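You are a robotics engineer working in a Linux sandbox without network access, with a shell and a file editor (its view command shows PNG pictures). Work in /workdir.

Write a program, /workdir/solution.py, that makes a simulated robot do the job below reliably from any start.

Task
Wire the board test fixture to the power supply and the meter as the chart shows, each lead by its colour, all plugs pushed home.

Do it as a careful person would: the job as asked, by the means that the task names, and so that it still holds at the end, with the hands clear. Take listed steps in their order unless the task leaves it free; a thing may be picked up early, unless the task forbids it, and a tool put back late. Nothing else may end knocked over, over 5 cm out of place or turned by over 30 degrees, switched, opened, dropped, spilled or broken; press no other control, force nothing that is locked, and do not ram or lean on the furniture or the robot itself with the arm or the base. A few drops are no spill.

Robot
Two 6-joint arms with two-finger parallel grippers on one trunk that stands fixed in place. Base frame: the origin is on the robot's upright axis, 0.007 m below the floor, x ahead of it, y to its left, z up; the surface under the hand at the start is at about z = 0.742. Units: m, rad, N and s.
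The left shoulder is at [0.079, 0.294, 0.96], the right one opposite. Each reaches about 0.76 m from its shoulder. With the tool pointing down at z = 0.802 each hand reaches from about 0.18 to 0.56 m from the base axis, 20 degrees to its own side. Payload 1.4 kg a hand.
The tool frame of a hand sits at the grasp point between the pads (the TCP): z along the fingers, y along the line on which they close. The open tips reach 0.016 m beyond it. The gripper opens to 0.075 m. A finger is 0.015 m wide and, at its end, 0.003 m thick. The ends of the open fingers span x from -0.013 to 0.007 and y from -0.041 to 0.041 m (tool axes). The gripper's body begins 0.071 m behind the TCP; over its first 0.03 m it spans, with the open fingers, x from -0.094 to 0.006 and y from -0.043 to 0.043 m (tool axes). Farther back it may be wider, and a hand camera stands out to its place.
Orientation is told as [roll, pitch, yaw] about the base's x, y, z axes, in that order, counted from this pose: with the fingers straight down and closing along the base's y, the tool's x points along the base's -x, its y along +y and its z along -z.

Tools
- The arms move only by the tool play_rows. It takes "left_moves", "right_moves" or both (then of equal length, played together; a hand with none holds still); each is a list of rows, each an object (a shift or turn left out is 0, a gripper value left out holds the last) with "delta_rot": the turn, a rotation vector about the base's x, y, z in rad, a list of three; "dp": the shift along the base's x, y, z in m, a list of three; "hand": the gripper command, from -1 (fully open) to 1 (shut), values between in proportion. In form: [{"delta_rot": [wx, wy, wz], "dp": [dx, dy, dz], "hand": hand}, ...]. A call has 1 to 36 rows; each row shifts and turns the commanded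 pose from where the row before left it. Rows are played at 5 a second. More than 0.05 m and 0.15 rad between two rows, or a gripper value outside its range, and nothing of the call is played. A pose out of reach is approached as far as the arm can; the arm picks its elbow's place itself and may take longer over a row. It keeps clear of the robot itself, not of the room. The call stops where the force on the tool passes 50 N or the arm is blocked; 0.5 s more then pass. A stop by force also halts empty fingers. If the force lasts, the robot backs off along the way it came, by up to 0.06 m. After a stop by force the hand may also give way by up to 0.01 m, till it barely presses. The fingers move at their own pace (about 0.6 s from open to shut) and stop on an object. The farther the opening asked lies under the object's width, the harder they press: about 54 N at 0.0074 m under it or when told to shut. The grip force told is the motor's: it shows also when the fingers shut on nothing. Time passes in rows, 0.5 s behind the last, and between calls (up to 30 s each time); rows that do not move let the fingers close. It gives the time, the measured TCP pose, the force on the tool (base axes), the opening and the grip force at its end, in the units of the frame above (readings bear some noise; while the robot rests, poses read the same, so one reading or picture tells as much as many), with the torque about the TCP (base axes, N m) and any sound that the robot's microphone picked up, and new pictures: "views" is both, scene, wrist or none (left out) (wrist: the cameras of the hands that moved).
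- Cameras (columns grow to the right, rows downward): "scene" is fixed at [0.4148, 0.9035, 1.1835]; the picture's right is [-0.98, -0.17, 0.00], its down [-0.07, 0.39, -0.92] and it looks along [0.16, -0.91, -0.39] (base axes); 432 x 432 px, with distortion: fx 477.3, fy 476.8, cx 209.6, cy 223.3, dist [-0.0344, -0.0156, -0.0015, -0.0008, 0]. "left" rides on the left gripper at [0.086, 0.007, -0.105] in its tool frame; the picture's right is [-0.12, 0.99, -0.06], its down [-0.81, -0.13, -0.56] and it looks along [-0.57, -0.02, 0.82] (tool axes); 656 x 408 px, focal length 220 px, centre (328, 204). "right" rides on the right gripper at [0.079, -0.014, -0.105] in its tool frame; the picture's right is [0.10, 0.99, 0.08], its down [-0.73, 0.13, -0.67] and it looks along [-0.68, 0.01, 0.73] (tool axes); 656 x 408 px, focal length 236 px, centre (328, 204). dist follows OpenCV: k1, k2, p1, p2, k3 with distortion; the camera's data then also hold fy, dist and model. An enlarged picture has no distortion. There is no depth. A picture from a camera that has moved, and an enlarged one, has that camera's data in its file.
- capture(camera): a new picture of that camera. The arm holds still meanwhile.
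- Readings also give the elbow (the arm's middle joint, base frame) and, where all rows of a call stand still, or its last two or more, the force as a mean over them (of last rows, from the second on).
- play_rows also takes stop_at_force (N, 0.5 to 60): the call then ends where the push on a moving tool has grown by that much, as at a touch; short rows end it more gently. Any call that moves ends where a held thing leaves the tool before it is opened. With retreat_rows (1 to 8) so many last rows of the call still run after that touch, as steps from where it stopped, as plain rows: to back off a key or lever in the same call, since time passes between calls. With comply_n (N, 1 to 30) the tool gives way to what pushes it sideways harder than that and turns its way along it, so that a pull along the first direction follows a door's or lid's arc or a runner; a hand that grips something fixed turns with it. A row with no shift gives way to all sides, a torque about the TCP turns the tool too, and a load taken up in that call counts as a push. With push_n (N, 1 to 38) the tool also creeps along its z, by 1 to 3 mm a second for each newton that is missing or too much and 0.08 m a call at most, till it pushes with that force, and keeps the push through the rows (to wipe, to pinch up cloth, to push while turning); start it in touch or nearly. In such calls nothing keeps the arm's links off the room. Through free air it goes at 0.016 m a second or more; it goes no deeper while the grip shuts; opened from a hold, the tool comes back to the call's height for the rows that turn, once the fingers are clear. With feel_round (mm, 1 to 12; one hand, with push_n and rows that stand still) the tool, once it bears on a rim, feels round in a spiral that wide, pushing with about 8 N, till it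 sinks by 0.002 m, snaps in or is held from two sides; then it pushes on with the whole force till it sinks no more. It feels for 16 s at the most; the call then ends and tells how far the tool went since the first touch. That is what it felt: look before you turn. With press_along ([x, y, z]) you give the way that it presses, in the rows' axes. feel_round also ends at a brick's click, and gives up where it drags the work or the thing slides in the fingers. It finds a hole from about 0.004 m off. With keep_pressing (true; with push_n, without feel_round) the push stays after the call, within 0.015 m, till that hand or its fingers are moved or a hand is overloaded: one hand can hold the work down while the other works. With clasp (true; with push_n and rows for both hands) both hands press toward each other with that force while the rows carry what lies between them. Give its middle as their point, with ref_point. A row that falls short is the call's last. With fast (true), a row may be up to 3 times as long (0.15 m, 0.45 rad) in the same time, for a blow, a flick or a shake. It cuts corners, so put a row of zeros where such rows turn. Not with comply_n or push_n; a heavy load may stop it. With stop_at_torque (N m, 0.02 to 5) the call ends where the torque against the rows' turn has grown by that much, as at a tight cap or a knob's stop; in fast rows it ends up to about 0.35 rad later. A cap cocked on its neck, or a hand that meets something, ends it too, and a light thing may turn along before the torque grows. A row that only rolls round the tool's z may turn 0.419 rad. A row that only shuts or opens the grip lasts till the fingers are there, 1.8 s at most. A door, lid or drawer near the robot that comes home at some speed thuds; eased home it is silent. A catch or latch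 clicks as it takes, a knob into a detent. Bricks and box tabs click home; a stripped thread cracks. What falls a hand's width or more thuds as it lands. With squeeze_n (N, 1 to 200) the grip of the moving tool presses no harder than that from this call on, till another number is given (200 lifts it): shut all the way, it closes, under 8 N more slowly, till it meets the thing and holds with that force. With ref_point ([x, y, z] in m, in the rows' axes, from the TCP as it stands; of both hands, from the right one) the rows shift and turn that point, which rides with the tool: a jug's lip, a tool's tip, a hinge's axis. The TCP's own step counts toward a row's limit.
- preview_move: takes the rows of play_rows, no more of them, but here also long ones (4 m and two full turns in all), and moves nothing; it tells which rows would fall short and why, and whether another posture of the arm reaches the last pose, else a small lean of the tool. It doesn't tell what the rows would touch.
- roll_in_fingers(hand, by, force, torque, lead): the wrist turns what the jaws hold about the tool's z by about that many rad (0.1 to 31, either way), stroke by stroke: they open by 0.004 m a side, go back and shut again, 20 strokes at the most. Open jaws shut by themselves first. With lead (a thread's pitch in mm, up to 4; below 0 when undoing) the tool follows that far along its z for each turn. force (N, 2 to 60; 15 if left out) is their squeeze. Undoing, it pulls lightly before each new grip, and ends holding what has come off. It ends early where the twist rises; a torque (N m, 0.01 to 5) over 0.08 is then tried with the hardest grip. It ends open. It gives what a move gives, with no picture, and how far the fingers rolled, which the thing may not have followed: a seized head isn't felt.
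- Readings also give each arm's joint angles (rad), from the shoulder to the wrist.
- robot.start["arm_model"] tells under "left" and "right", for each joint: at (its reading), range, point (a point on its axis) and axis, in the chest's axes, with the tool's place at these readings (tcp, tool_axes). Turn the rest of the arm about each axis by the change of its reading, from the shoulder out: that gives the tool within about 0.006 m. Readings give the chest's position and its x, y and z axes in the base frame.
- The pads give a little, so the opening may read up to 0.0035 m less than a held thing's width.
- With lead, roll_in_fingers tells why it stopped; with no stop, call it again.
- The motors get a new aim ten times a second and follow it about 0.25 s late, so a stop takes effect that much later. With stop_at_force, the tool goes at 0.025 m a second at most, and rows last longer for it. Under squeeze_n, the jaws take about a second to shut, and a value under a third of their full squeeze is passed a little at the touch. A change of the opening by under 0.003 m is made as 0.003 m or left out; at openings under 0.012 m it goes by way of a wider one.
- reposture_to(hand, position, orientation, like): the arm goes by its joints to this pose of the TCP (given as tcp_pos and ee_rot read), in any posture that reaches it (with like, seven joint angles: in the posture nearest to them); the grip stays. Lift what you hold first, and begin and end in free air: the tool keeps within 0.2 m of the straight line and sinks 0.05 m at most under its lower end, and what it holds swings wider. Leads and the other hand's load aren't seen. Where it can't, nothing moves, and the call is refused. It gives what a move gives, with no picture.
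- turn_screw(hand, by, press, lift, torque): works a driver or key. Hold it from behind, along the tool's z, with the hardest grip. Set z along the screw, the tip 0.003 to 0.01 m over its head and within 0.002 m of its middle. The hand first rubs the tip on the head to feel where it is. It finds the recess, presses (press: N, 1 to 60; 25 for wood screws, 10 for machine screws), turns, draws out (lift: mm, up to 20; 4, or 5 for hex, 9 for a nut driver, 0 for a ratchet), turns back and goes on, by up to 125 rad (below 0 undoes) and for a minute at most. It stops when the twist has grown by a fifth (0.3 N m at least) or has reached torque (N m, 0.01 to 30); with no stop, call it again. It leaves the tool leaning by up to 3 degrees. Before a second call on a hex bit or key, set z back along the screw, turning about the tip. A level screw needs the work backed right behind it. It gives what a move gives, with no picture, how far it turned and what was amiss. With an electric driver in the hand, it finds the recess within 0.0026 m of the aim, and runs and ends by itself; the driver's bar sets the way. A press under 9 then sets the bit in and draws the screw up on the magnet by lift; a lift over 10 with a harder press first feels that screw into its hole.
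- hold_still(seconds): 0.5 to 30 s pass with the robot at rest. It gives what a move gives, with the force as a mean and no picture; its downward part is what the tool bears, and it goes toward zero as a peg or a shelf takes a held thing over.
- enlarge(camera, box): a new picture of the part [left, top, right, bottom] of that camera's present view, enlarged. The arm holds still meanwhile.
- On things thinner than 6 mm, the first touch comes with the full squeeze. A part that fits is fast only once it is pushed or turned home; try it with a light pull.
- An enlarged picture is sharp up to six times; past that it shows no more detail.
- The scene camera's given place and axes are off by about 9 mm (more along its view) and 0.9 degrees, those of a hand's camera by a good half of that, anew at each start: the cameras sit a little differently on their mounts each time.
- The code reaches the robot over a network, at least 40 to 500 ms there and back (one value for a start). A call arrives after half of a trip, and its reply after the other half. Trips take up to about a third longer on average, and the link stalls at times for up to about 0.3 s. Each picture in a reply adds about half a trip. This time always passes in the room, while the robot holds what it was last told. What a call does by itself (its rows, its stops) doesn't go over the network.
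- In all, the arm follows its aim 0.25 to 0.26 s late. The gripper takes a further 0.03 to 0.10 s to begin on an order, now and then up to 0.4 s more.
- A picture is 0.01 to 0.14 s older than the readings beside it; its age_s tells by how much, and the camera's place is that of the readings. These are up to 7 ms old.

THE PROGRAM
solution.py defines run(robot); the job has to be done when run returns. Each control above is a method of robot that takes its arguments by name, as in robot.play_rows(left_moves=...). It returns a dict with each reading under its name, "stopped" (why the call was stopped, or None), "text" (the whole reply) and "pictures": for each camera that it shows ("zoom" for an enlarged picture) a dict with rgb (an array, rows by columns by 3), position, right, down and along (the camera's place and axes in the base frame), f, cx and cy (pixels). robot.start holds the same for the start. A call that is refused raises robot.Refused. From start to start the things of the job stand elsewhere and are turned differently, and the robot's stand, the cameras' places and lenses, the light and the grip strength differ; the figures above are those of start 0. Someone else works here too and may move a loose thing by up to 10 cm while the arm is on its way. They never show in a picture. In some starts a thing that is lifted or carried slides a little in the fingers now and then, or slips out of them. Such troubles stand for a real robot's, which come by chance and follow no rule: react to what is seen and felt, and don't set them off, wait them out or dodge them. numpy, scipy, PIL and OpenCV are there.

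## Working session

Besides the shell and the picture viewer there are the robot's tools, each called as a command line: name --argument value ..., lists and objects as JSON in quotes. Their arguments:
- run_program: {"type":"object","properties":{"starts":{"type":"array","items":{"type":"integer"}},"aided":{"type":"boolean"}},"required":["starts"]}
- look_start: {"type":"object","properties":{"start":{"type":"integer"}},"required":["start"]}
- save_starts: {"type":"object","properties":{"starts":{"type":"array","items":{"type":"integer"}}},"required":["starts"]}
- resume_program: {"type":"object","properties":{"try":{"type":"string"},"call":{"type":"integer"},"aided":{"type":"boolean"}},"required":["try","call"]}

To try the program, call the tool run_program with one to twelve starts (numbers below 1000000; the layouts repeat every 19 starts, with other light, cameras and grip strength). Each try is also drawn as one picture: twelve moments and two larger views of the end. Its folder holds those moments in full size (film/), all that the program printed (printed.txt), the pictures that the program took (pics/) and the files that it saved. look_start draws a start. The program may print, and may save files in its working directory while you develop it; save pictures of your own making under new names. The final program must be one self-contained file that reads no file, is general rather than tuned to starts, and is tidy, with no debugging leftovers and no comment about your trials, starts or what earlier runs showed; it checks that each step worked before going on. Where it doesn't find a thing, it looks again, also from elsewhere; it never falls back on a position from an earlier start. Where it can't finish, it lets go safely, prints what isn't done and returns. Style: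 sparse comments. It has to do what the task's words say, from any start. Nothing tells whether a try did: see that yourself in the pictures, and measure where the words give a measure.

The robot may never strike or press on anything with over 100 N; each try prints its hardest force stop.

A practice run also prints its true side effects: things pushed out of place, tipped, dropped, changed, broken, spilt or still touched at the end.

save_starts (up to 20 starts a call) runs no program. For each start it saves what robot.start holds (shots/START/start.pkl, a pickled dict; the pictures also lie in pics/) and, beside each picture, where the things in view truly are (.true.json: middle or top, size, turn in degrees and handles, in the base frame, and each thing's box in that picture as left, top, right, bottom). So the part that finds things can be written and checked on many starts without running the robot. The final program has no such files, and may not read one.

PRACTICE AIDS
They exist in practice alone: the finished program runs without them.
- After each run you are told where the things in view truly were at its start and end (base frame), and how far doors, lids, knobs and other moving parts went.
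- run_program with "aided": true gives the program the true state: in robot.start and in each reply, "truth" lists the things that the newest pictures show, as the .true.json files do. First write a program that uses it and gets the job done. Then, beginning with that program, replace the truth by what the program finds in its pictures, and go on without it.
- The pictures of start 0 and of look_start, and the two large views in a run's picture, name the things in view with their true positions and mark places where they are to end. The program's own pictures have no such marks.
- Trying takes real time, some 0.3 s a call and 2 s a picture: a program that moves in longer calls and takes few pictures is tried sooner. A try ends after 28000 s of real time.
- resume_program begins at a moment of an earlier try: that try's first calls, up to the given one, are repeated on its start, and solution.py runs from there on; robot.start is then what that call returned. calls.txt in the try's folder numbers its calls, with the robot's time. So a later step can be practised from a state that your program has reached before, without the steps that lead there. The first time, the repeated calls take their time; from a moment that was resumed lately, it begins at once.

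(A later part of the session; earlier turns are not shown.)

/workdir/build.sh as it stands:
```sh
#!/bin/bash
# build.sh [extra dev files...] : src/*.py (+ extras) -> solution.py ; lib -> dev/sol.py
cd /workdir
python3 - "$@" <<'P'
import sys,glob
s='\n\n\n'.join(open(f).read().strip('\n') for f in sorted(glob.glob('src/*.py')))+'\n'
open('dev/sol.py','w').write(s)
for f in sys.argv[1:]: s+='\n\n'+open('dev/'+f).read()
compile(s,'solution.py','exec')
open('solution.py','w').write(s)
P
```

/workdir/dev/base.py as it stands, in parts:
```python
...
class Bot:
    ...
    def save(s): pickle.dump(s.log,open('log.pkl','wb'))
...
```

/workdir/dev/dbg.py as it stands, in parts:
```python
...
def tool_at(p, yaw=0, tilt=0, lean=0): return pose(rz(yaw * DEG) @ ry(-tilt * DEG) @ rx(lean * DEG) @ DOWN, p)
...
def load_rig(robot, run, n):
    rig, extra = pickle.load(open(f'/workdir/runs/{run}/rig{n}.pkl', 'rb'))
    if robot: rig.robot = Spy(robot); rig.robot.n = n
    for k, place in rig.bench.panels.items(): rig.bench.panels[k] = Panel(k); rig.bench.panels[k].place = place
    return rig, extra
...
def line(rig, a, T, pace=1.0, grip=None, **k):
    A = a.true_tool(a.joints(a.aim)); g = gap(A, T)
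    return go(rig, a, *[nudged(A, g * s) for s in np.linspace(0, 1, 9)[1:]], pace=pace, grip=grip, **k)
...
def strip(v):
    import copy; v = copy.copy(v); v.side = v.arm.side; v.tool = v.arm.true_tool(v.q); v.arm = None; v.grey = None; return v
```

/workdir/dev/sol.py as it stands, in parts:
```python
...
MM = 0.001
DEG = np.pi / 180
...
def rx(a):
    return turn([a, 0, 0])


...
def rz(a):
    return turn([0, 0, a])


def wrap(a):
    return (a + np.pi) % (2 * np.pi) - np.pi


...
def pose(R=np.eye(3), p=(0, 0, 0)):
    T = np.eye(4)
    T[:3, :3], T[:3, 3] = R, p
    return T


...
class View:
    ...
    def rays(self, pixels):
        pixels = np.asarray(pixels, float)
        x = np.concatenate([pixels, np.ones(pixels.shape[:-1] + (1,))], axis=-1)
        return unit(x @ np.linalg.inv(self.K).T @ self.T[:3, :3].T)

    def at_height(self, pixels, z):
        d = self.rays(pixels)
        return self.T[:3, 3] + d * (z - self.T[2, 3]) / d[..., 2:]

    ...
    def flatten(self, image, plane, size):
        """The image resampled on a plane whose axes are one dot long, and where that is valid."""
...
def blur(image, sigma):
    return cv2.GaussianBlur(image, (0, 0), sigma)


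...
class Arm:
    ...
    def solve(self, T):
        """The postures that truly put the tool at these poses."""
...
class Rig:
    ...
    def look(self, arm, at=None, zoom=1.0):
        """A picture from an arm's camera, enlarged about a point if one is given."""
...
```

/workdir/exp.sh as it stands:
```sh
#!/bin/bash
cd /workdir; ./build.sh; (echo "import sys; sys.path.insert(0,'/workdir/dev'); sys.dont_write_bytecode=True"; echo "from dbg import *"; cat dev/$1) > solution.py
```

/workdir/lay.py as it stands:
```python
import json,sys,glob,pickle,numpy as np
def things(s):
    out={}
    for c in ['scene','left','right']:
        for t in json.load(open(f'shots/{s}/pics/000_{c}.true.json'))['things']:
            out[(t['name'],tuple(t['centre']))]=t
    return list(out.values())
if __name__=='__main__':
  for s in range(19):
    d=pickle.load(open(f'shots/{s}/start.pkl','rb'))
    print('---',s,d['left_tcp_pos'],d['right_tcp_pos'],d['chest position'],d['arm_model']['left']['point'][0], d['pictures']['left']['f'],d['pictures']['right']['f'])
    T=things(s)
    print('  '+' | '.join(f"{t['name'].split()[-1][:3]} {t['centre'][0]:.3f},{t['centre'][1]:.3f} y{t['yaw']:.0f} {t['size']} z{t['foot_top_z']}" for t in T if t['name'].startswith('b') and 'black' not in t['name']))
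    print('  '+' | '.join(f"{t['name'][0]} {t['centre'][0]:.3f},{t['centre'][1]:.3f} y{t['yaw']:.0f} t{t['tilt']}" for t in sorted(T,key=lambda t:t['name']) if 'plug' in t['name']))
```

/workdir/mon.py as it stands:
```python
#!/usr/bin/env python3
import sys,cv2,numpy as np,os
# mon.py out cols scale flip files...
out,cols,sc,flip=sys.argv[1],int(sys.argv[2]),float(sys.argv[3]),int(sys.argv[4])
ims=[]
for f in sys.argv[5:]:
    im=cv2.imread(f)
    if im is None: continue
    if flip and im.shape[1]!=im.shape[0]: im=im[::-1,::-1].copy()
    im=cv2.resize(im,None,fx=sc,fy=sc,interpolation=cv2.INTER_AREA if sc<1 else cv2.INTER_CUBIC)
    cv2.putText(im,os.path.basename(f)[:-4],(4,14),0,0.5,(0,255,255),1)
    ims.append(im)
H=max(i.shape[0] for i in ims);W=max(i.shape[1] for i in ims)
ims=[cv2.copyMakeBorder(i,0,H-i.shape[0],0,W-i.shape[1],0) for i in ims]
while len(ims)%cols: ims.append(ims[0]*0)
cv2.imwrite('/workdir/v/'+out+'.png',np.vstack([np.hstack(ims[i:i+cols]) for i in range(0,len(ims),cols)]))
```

View /workdir/v/a.png

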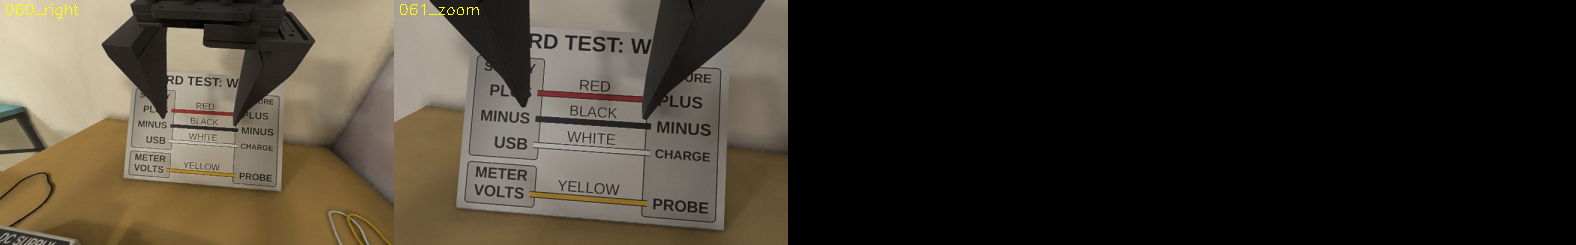

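```bash
cd /workdir && cat > dev/e7.py <<'E'
def run(robot):
    rig,T0=load_rig(robot,'008_start10',43)
    L,R=rig.arms; b=rig.bench; log=[]
    c=np.array([.63,-.04,.86])
    def g(a,*k):
        try: go(rig,a,tool_at(*k))
        except AssertionError: print('skip',k)
        log.append(strip(rig.look(a)))
    for p,yaw,tilt in (([.42,-.2,1.0],25,55),([.45,-.04,1.0],5,60),([.42,.06,.97],-10,60),([.47,-.05,1.05],10,50)):
        g(R,p,yaw,tilt); log.append(strip(rig.look(R,c,1.7)))
    g(R,[.35,-.25,.98],-80,10); g(R,[.35,-.35,.9],-80,10); g(R,[.3,-.36,.96],0,0)
    g(L,[.35,.25,.98],80,10); g(L,[.35,.38,.9],80,10); g(L,[.35,.45,.96],0,0); g(L,[.35,.1,.96],-140,40); g(L,[.40,.0,.88],-140,40)
    pickle.dump(log,open('room.pkl','wb'))
E
./exp.sh e7.py; python3 - <<'E'
import lay
for s in range(19):
    T=lay.things(s); f=[t for t in T if 'fixture' in t['name']][0]
    for c in [t for t in T if 'chart' in t['name']]: print(s,c['centre'],c['size'],c['yaw'],f['size'][0], round(c['size'][0]/f['size'][0],3),[ (t['name'],t['centre']) for t in T if not any(k in t['name'] for k in('plug','lead','bench','chart','fixture'))])
E
```

```text
1 [0.652, -0.097, 0.86] [0.416, 0.191, 0.263] -88.0 0.164 2.537 []
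2 [0.647, -0.037, 0.85] [0.39, 0.179, 0.247] -91.0 0.17 2.294 []
3 [0.742, 0.052, 0.87] [0.408, 0.187, 0.258] -89.0 0.167 2.443 []
4 [0.642, 0.02, 0.871] [0.432, 0.198, 0.273] -83.0 0.17 2.541 []
5 [0.603, 0.047, 0.869] [0.447, 0.205, 0.282] -98.0 0.168 2.661 []
6 [0.668, 0.008, 0.866] [0.442, 0.203, 0.279] -85.0 0.17 2.6 []
7 [0.675, 0.027, 0.866] [0.434, 0.199, 0.274] -103.0 0.172 2.523 []
10 [0.644, -0.043, 0.855] [0.411, 0.188, 0.259] -88.0 0.176 2.335 []
11 [0.427, -0.522, 0.859] [0.417, 0.191, 0.264] -135.0 0.163 2.558 []
12 [0.688, -0.026, 0.848] [0.39, 0.179, 0.246] -105.0 0.175 2.229 []
13 [0.565, -0.003, 0.863] [0.435, 0.199, 0.275] -86.0 0.167 2.605 []
17 [0.578, 0.069, 0.855] [0.399, 0.183, 0.252] -90.0 0.175 2.28 []
18 [0.625, 0.078, 0.854] [0.4, 0.184, 0.253] -98.0 0.169 2.367 []
```

resume_program --try "008_start10" --call 43

```text
start 10: the program ran to its end; ended at 92 s after 27 calls; force stops 0; side effects: none; picture: runs/017_start10/film.png
truly, at the start (base frame, m): red test lead middle [0.335, 0.491, 0.726]; red plug middle [0.215, 0.41, 0.731], turned 125.0 degrees; black test lead middle [0.442, 0.354, 0.728]; black plug middle [0.354, 0.314, 0.731], turned 79.0 degrees; black plug middle [0.284, 0.366, 0.731], turned 97.0 degrees; white test lead middle [0.431, -0.331, 0.728]; white plug middle [0.304, -0.31, 0.73], turned 77.0 degrees; white plug middle [0.315, -0.269, 0.729], turned 70.0 degrees; yellow test lead middle [0.424, -0.383, 0.729]; yellow plug middle [0.292, -0.4, 0.731], turned 87.0 degrees; yellow plug middle [0.294, -0.356, 0.731], turned 87.0 degrees; bench power supply middle [0.316, 0.198, 0.753], turned -91.0 degrees; bench meter middle [0.291, -0.16, 0.749], turned -86.0 degrees; board test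 fixture middle [0.333, 0.011, 0.744], turned -95.0 degrees; wiring chart middle [0.644, -0.043, 0.855], turned -88.0 degrees
truly, at the end (base frame, m): red test lead middle [0.335, 0.491, 0.726]; red plug middle [0.212, 0.493, 0.731], turned 129.0 degrees; black test lead middle [0.442, 0.354, 0.728]; white test lead middle [0.431, -0.331, 0.728]; white plug middle [0.304, -0.31, 0.73], turned 77.0 degrees; white plug middle [0.315, -0.269, 0.729], turned 70.0 degrees; yellow test lead middle [0.424, -0.383, 0.729]; yellow plug middle [0.292, -0.4, 0.731], turned 87.0 degrees; yellow plug middle [0.294, -0.356, 0.731], turned 87.0 degrees; board test fixture middle [0.333, 0.011, 0.744], turned -95.0 degrees; bench meter middle [0.291, -0.16, 0.749], turned -86.0 degrees; bench power supply middle [0.316, 0.198, 0.753], turned -91.0 degrees; wiring chart middle [0.644, -0.043, 0.855], turned -88.0 degrees
skip ([0.35, 0.1, 0.96], -140, 40)
```

```bash
cd /workdir && ./mon.py a 4 0.6 1 $(ls runs/017_start10/pics/*.png | tail -16 | sed -n '2p;4p;6p;8,16p')
```

```text
(no output)
```

View /workdir/v/a.png

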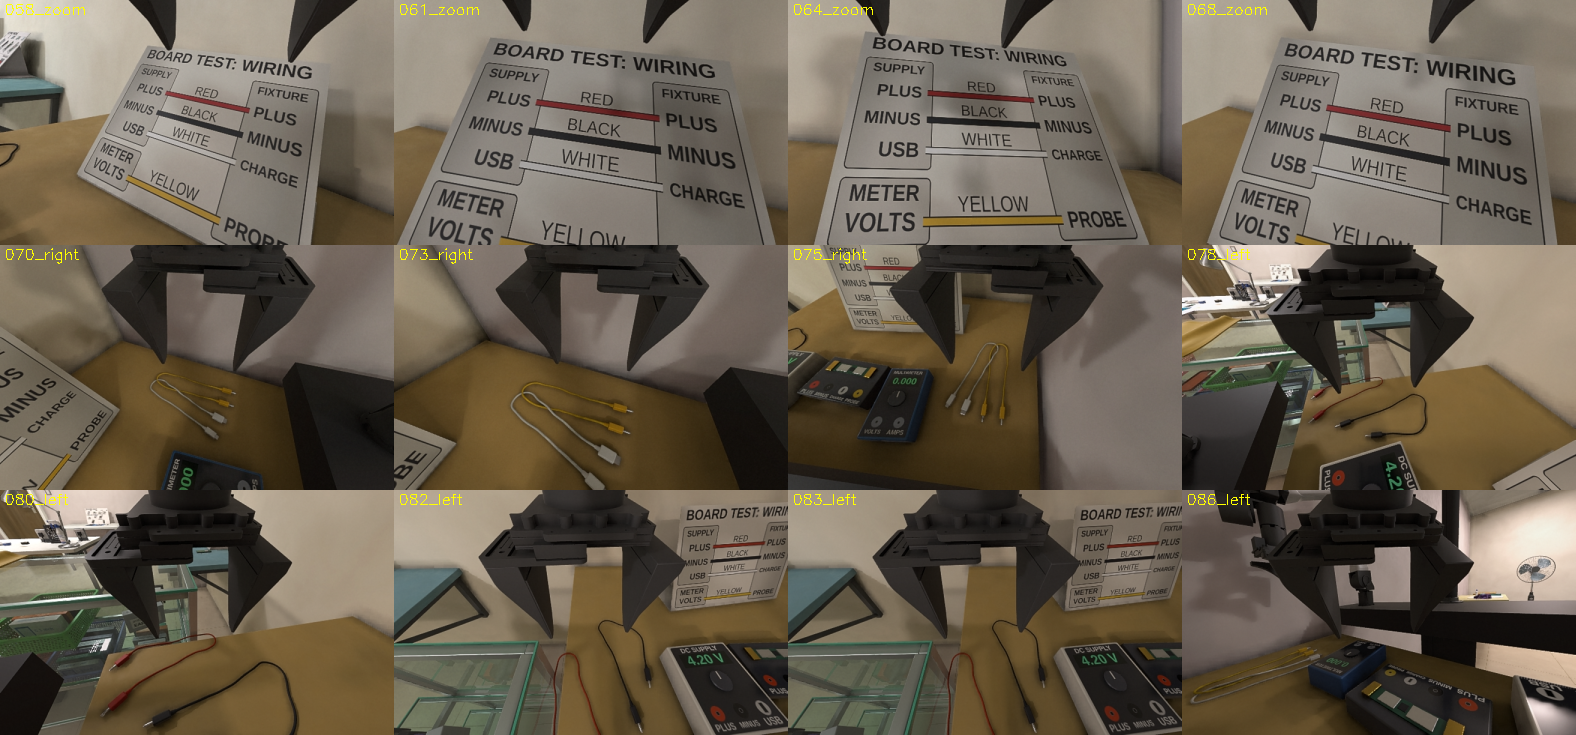

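```bash
cd /workdir && cat >> dev/dbg.py <<'E'
def unstrip(v): v.grey = v.rgb.max(axis=2).astype(np.float32); return v
def tri(pairs):
    A = np.zeros((3, 3)); b = np.zeros(3)
    for v, uv in pairs:
        d = v.rays(uv); M = np.eye(3) - np.outer(d, d); A += M; b += M @ v.T[:3, 3]
    return np.linalg.solve(A, b)
def show(name, ims, cols=1):
    H = max(i.shape[0] for i in ims); W = max(i.shape[1] for i in ims)
    ims = [np.dstack([i] * 3) if i.ndim == 2 else i for i in ims]
    ims = [np.pad(np.clip(i, 0, 255).astype(np.uint8), ((0, H - i.shape[0]), (0, W - i.shape[1]), (0, 0))) for i in ims]
    while len(ims) % cols: ims.append(ims[0] * 0)
    cv2.imwrite(f'/workdir/v/{name}.png', np.vstack([np.hstack(ims[i:i + cols]) for i in range(0, len(ims), cols)])[..., ::-1])
E
cat > dev/t9.py <<'E'
from dbg import *
log=[unstrip(v) for v in pickle.load(open('/workdir/runs/017_start10/room.pkl','rb'))]
rig,_=load_rig(None,'008_start10',43); z=rig.bench.z; print(z,rig.bench.scale)
idx=[1,3,5]+list(range(7,16))
def P(x,y):
    c,r=int(x//394),int(y//245); return log[idx[r*4+c]],np.array([655-(x-c*394)/.6,407-(y-r*245)/.6])
print('cab',tri([P(200,597),P(538,642)]),tri([P(958,336),P(538,642)]))
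print('plate',tri([P(284,363),P(704,395)]),tri([P(1272,352),P(44,606)]))
print('table',[P(*p)[0].at_height(P(*p)[1],z) for p in((486,341),(700,396),(1040,440),(572,567),(548,730),(352,617),(108,654))])
print('chart',tri([P(148,45),P(491,38),P(866,31)]),tri([P(330,62),P(726,62),P(1072,53)]),tri([P(78,175),P(802,243)]))
E
cd dev; python3 t9.py; cat mkpanel3.py | head -40; grep -n '((' ../src/15_prints.py
```

```text
0.7266017512572843 1.0490538559757017
cab [0.4103 0.5427 0.8304] [ 0.1484 -0.0059  1.1978]
plate [ 0.243  -0.3366  0.9093] [0.143  0.5257 0.8744]
table [array([ 0.7899, -0.527 ,  0.7266]), array([ 0.1252, -0.488 ,  0.7266]), array([ 0.2541, -0.4857,  0.7266]), array([0.8733, 0.4803, 0.7266]), array([0.2863, 0.5354, 0.7266]), array([0.87  , 0.4629, 0.7266]), array([0.1847, 0.525 , 0.7266])]
chart [0.6916 0.1651 0.9853] [ 0.7154 -0.2408  0.9863] [0.5606 0.1762 0.7254]
from mkpanel import *
import zlib,base64,textwrap
D=pickle.load(open('panels2.pkl','rb'))
# word boxes in mm (x0,x1,y0,y1)
W={'fixture':{'PLUS':(-78,-43,-52,-41),'MINUS':(-39,-2,-52,-41),'CHARGE':(1,39,-52,-41),'PROBE':(41,79,-52,-41)},
 'supply':{'PLUS':(-57,-23,-71,-59),'MINUS':(-18,18,-71,-59),'USB':(25,55,-71,-59),'DC SUPPLY':(-42,42,55,68),'4.20 V':(-41,41,28,50)},
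 'meter':{'VOLTS':(-40,-5,-70,-60),'AMPS':(5,39,-70,-60),'MULTIMETER':(-37,37,60,72),'0.000':(-30,30,33,53)}}
txt='PRINT = {\n'; ims=[]
for n,ws in W.items():
    a,obs,half=D[n]; dy=2 if n=='supply' else 0
    full=np.zeros((800,850),np.uint8)
    R=[rect(p,T,half)+(p,) for p,T in obs]
    txt+=f'    "{n}": {{\n'
    for w,(x0,x1,y0,y1) in ws.items():
        c0=int(round((half[0]*1000+x0)*5)); r0=int(round((half[1]*1000-y1)*5)); sl=np.s_[r0:r0+(y1-y0)*5,c0:c0+(x1-x0)*5]
        off=(half[0]*1000+x0)*5-c0
        ref=val(a)[sl]; st=[]
        for im,mk,p in R:
            if mk[sl].min()==0: continue
            v=val(im)[sl]; cc=np.corrcoef(v.ravel(),ref.ravel())[0,1]
            lo,hi=np.percentile(v,[25,90]); 
            if cc>0.93: st.append((p['f'],(v-lo)/(hi-lo)))
        hi=[v for f,v in st if f>400] or [v for f,v in st]
        v=np.mean(hi,0).astype(np.float32); v=cv2.warpAffine(v,np.float32([[1,0,-off],[0,1,0]]),v.shape[::-1])
        m=(cv2.GaussianBlur(v,(0,0),.6)>0.5).astype(np.uint8); m[:2]=0;m[-2:]=0;m[:,:2]=0;m[:,-2:]=0
        print(n,w,len(st),len(hi))
        full[400-(y1+dy)*5:400-(y0+dy)*5,425+x0*5:425+x1*5]=m
        d=m.copy(); d[1:]^=m[:-1]
        s=base64.b64encode(zlib.compress(np.packbits(d).tobytes(),9)).decode()
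        txt+=f'        "{w}": (({x0}, {x1}, {y0+dy}, {y1+dy}),\n'+'\n'.join(f'            "{l}"' for l in textwrap.wrap(s,104))+'),\n'
    txt+='    },\n'; ims.append(full*255)
open('prints.py','w').write(txt+'}\n'); print(len(txt))
cv2.imwrite('../v/a.png',cv2.resize(np.hstack(ims),None,fx=.5,fy=.5,interpolation=cv2.INTER_AREA))
3:        "PLUS": ((-78, -43, -52, -41),
8:        "MINUS": ((-39, -2, -52, -41),
14:        "CHARGE": ((1, 39, -52, -41),
20:        "PROBE": ((41, 79, -52, -41),
28:        "PLUS": ((-57, -23, -69, -57),
33:        "MINUS": ((-18, 18, -69, -57),
38:        "USB": ((25, 55, -69, -57),
44:        "DC SUPPLY": ((-42, 42, 57, 70),
55:        "4.20 V": ((-41, 41, 30, 52),
68:        "VOLTS": ((-40, -5, -70, -60),
74:        "AMPS": ((5, 39, -70, -60),
80:        "MULTIMETER": ((-37, 37, 60, 72),
88:        "0.000": ((-30, 30, 33, 53),
```

```bash
cd /workdir && cat >> dev/t9.py <<'E'
ims=[]
for i in (2,4):
    v=log[i]
    F=pose(rz(-88*DEG)@rx(63*DEG)*0.98,[0.5675,-0.033,z])
    A=pose(np.diag([1,-1,1])*MM/1.5,[-.23,.32,0])
    im,_=v.flatten(v.rgb,F@A,(690,510)); g=im.copy()
    for a in range(-220,230,20): cv2.line(g,(int((a+230)*1.5),0),(int((a+230)*1.5),999),(0,0,255),1); cv2.putText(im,str(a),(int((a+230)*1.5),10),0,.3,(255,0,0))
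    for a in range(0,320,20): cv2.line(g,(0,int((320-a)*1.5)),(999,int((320-a)*1.5)),(0,0,255),1); cv2.putText(im,str(a),(0,int((320-a)*1.5)),0,.3,(255,0,0))
    ims.append(cv2.addWeighted(im,.8,g,.2,0))
show('a',ims,2)
E
cd dev; python3 t9.py >/dev/null
```

```text
(no output)
```

View /workdir/v/a.png

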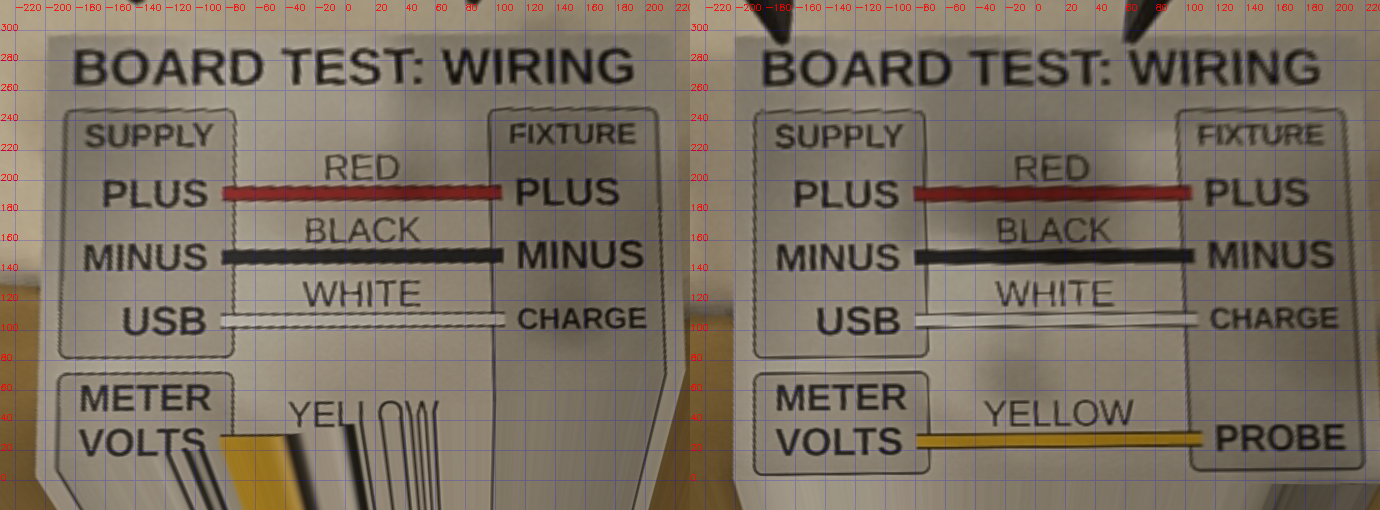

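```bash
cd /workdir && cat > dev/t10.py <<'E'
from dbg import *
from scipy.optimize import minimize
log=[unstrip(v) for v in pickle.load(open('/workdir/runs/017_start10/room.pkl','rb'))]
z=0.7266
def flat(v,x,k=.5,rgb=False):
    F=pose(rz(x[2]*DEG)@rx(x[3]*DEG)*0.98,[x[0]*.01,x[1]*.01,z]); A=pose(np.diag([1,-1,1])*MM/k,[-.23,.32,0])
    return v.flatten(v.rgb if rgb else v.grey,F@A,(int(460*k),int(340*k)))
def cost(x):
    x=[x[0],-4.1,x[1],x[2]]; I=[flat(log[i],x) for i in (0,2,4,6)]; I=[(blur(a,1.5)-blur(a,5))*cv2.erode(np.uint8(m),np.ones((9,9))) for a,m in I]
    return -np.corrcoef([a[15:-15,15:-15].ravel() for a in I]).mean()
r=minimize(cost,[56,-88,61],method='Nelder-Mead',options=dict(initial_simplex=np.array([56,-88,61])+np.r_[np.zeros((1,3)),np.eye(3)])); print(r.x,r.fun)
x=[r.x[0],-4.1,r.x[1],r.x[2]]; ims=[]
for i in (5,4):
    im,_=flat(log[i],x,1.5,True); g=im.copy()
    for a in range(-220,230,20): cv2.line(g,(int((a+230)*1.5),0),(int((a+230)*1.5),999),(0,0,255),1); cv2.putText(im,str(a),(int((a+230)*1.5),10),0,.3,(255,0,0))
    for a in range(0,320,20): cv2.line(g,(0,int((320-a)*1.5)),(999,int((320-a)*1.5)),(0,0,255),1); cv2.putText(im,str(a),(0,int((320-a)*1.5)),0,.3,(255,0,0))
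    ims.append(cv2.addWeighted(im,.8,g,.2,0))
show('a',ims,2)
np.save('chart.npy',flat(log[5],x,2)[0])
E
cd dev; python3 t10.py
```

```text
[ 55.4597 -87.0576  60.762 ] -0.8958533458341389
```

View /workdir/v/a.png

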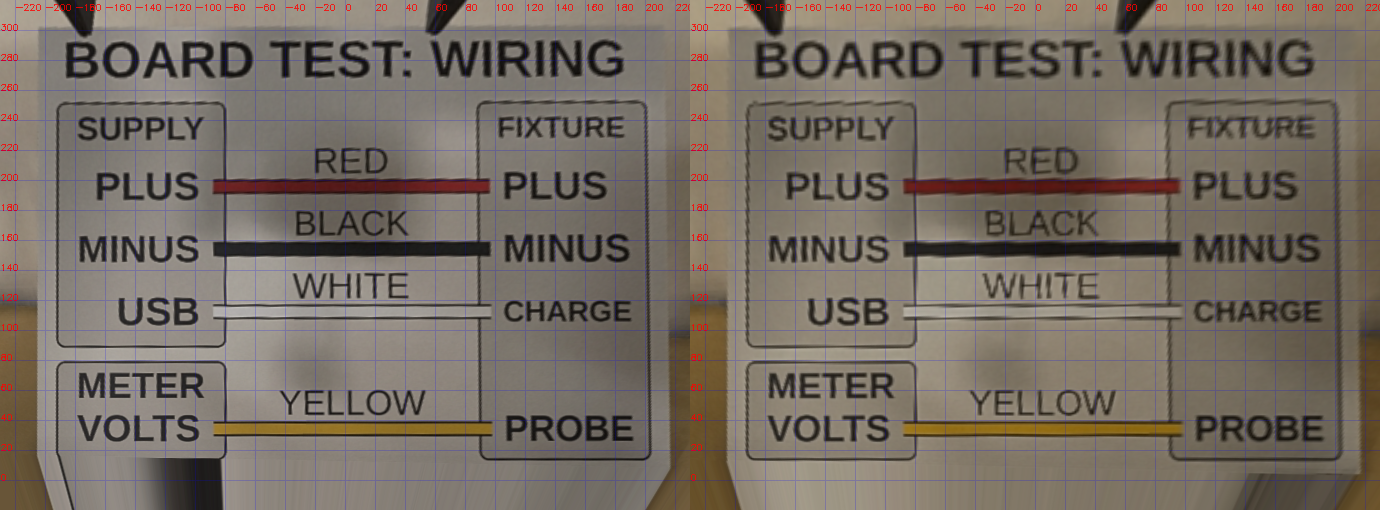

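```bash
cd /workdir && cat > dev/mkchart.py <<'E'
import numpy as np,cv2,zlib,base64,textwrap
g=np.load('chart.npy')  # 2 px/mm, x -230.., y 320..
g=g[(320-302)*2:(320-4)*2,(230-205)*2:(230+215)*2]
bg=cv2.GaussianBlur(cv2.dilate(g,np.ones((25,25))),(0,0),8); ink=np.clip((1-g/bg-.1)/.55,0,1)
ink[(298-254)*2:,(210-95)*2:(210+93)*2]=0; ink[(298-14)*2:]=0
m=(cv2.resize(ink,(210,149),interpolation=cv2.INTER_AREA)>.45).astype(np.uint8)
m[:2]=0; m[:,:9]=0; m[:,-10:]=0; m[20:27]=0; m[103:113]=0
cv2.imwrite('../v/a.png',cv2.resize(m*255,None,fx=3,fy=3,interpolation=0))
d=m.copy(); d[1:]^=m[:-1]
s=base64.b64encode(zlib.compress(np.packbits(d).tobytes(),9)).decode(); print(len(s))
open('../src/16_chartprint.py','w').write('# The lettering of the chart without its coloured lines, 2 mm a dot.\nCHART_PRINT = (\n'+'\n'.join(f'    "{l}"' for l in textwrap.wrap(s,112))+')\n')
E
cd dev && python3 mkchart.py; cd ..; python3 - <<'E'
import pickle,numpy as np
for s in (0,10,11):
    d=pickle.load(open(f'/workdir/shots/{s}/start.pkl','rb')); print(d.keys()); print(d['arm_model']['left']['range'], d['arm_model']['right']['range'])
E
./mon.py b 3 0.8 1 shots/11/pics/000_*.png shots/14/pics/000_*.png
```

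```text
1256
dict_keys(['stopped', 'text', 't', 'left_tcp_pos', 'left_ee_rot', 'left_wrist_force', 'left_wrist_torque', 'left_gripper_width', 'left_grip_force', 'left_joint angles', 'left_elbow', 'right_tcp_pos', 'right_ee_rot', 'right_wrist_force', 'right_wrist_torque', 'right_gripper_width', 'right_grip_force', 'right_joint angles', 'right_elbow', 'chest position', 'chest axes', 'pictures', 'arm_model'])
[[-2.58309, 3.01942], [-1.53589, 2.05949], [0.0, 0.0], [0.03491, 3.05433], [-1.53589, 1.53589], [0.03491, 3.10669], [-2.05949, 2.05949]] [[-2.58309, 3.01942], [-1.53589, 2.05949], [0.0, 0.0], [0.03491, 3.05433], [-1.53589, 1.53589], [0.03491, 3.10669], [-2.05949, 2.05949]]
dict_keys(['stopped', 'text', 't', 'left_tcp_pos', 'left_ee_rot', 'left_wrist_force', 'left_wrist_torque', 'left_gripper_width', 'left_grip_force', 'left_joint angles', 'left_elbow', 'right_tcp_pos', 'right_ee_rot', 'right_wrist_force', 'right_wrist_torque', 'right_gripper_width', 'right_grip_force', 'right_joint angles', 'right_elbow', 'chest position', 'chest axes', 'head pan, tilt', 'pictures', 'arm_model'])
[[-2.58309, 3.01942], [-1.53589, 2.05949], [0.0, 0.0], [0.03491, 3.05433], [-1.53589, 1.53589], [0.03491, 3.10669], [-2.05949, 2.05949]] [[-2.58309, 3.01942], [-1.53589, 2.05949], [0.0, 0.0], [0.03491, 3.05433], [-1.53589, 1.53589], [0.03491, 3.10669], [-2.05949, 2.05949]]
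dict_keys(['stopped', 'text', 't', 'left_tcp_pos', 'left_ee_rot', 'left_wrist_force', 'left_wrist_torque', 'left_gripper_width', 'left_grip_force', 'left_joint angles', 'left_elbow', 'right_tcp_pos', 'right_ee_rot', 'right_wrist_force', 'right_wrist_torque', 'right_gripper_width', 'right_grip_force', 'right_joint angles', 'right_elbow', 'chest position', 'chest axes', 'pictures', 'arm_model'])
[[-2.58309, 3.01942], [-1.53589, 2.05949], [0.0, 0.0], [0.03491, 3.05433], [-1.53589, 1.53589], [0.03491, 3.10669], [-2.05949, 2.05949]] [[-2.58309, 3.01942], [-1.53589, 2.05949], [0.0, 0.0], [0.03491, 3.05433], [-1.53589, 1.53589], [0.03491, 3.10669], [-2.05949, 2.05949]]
```

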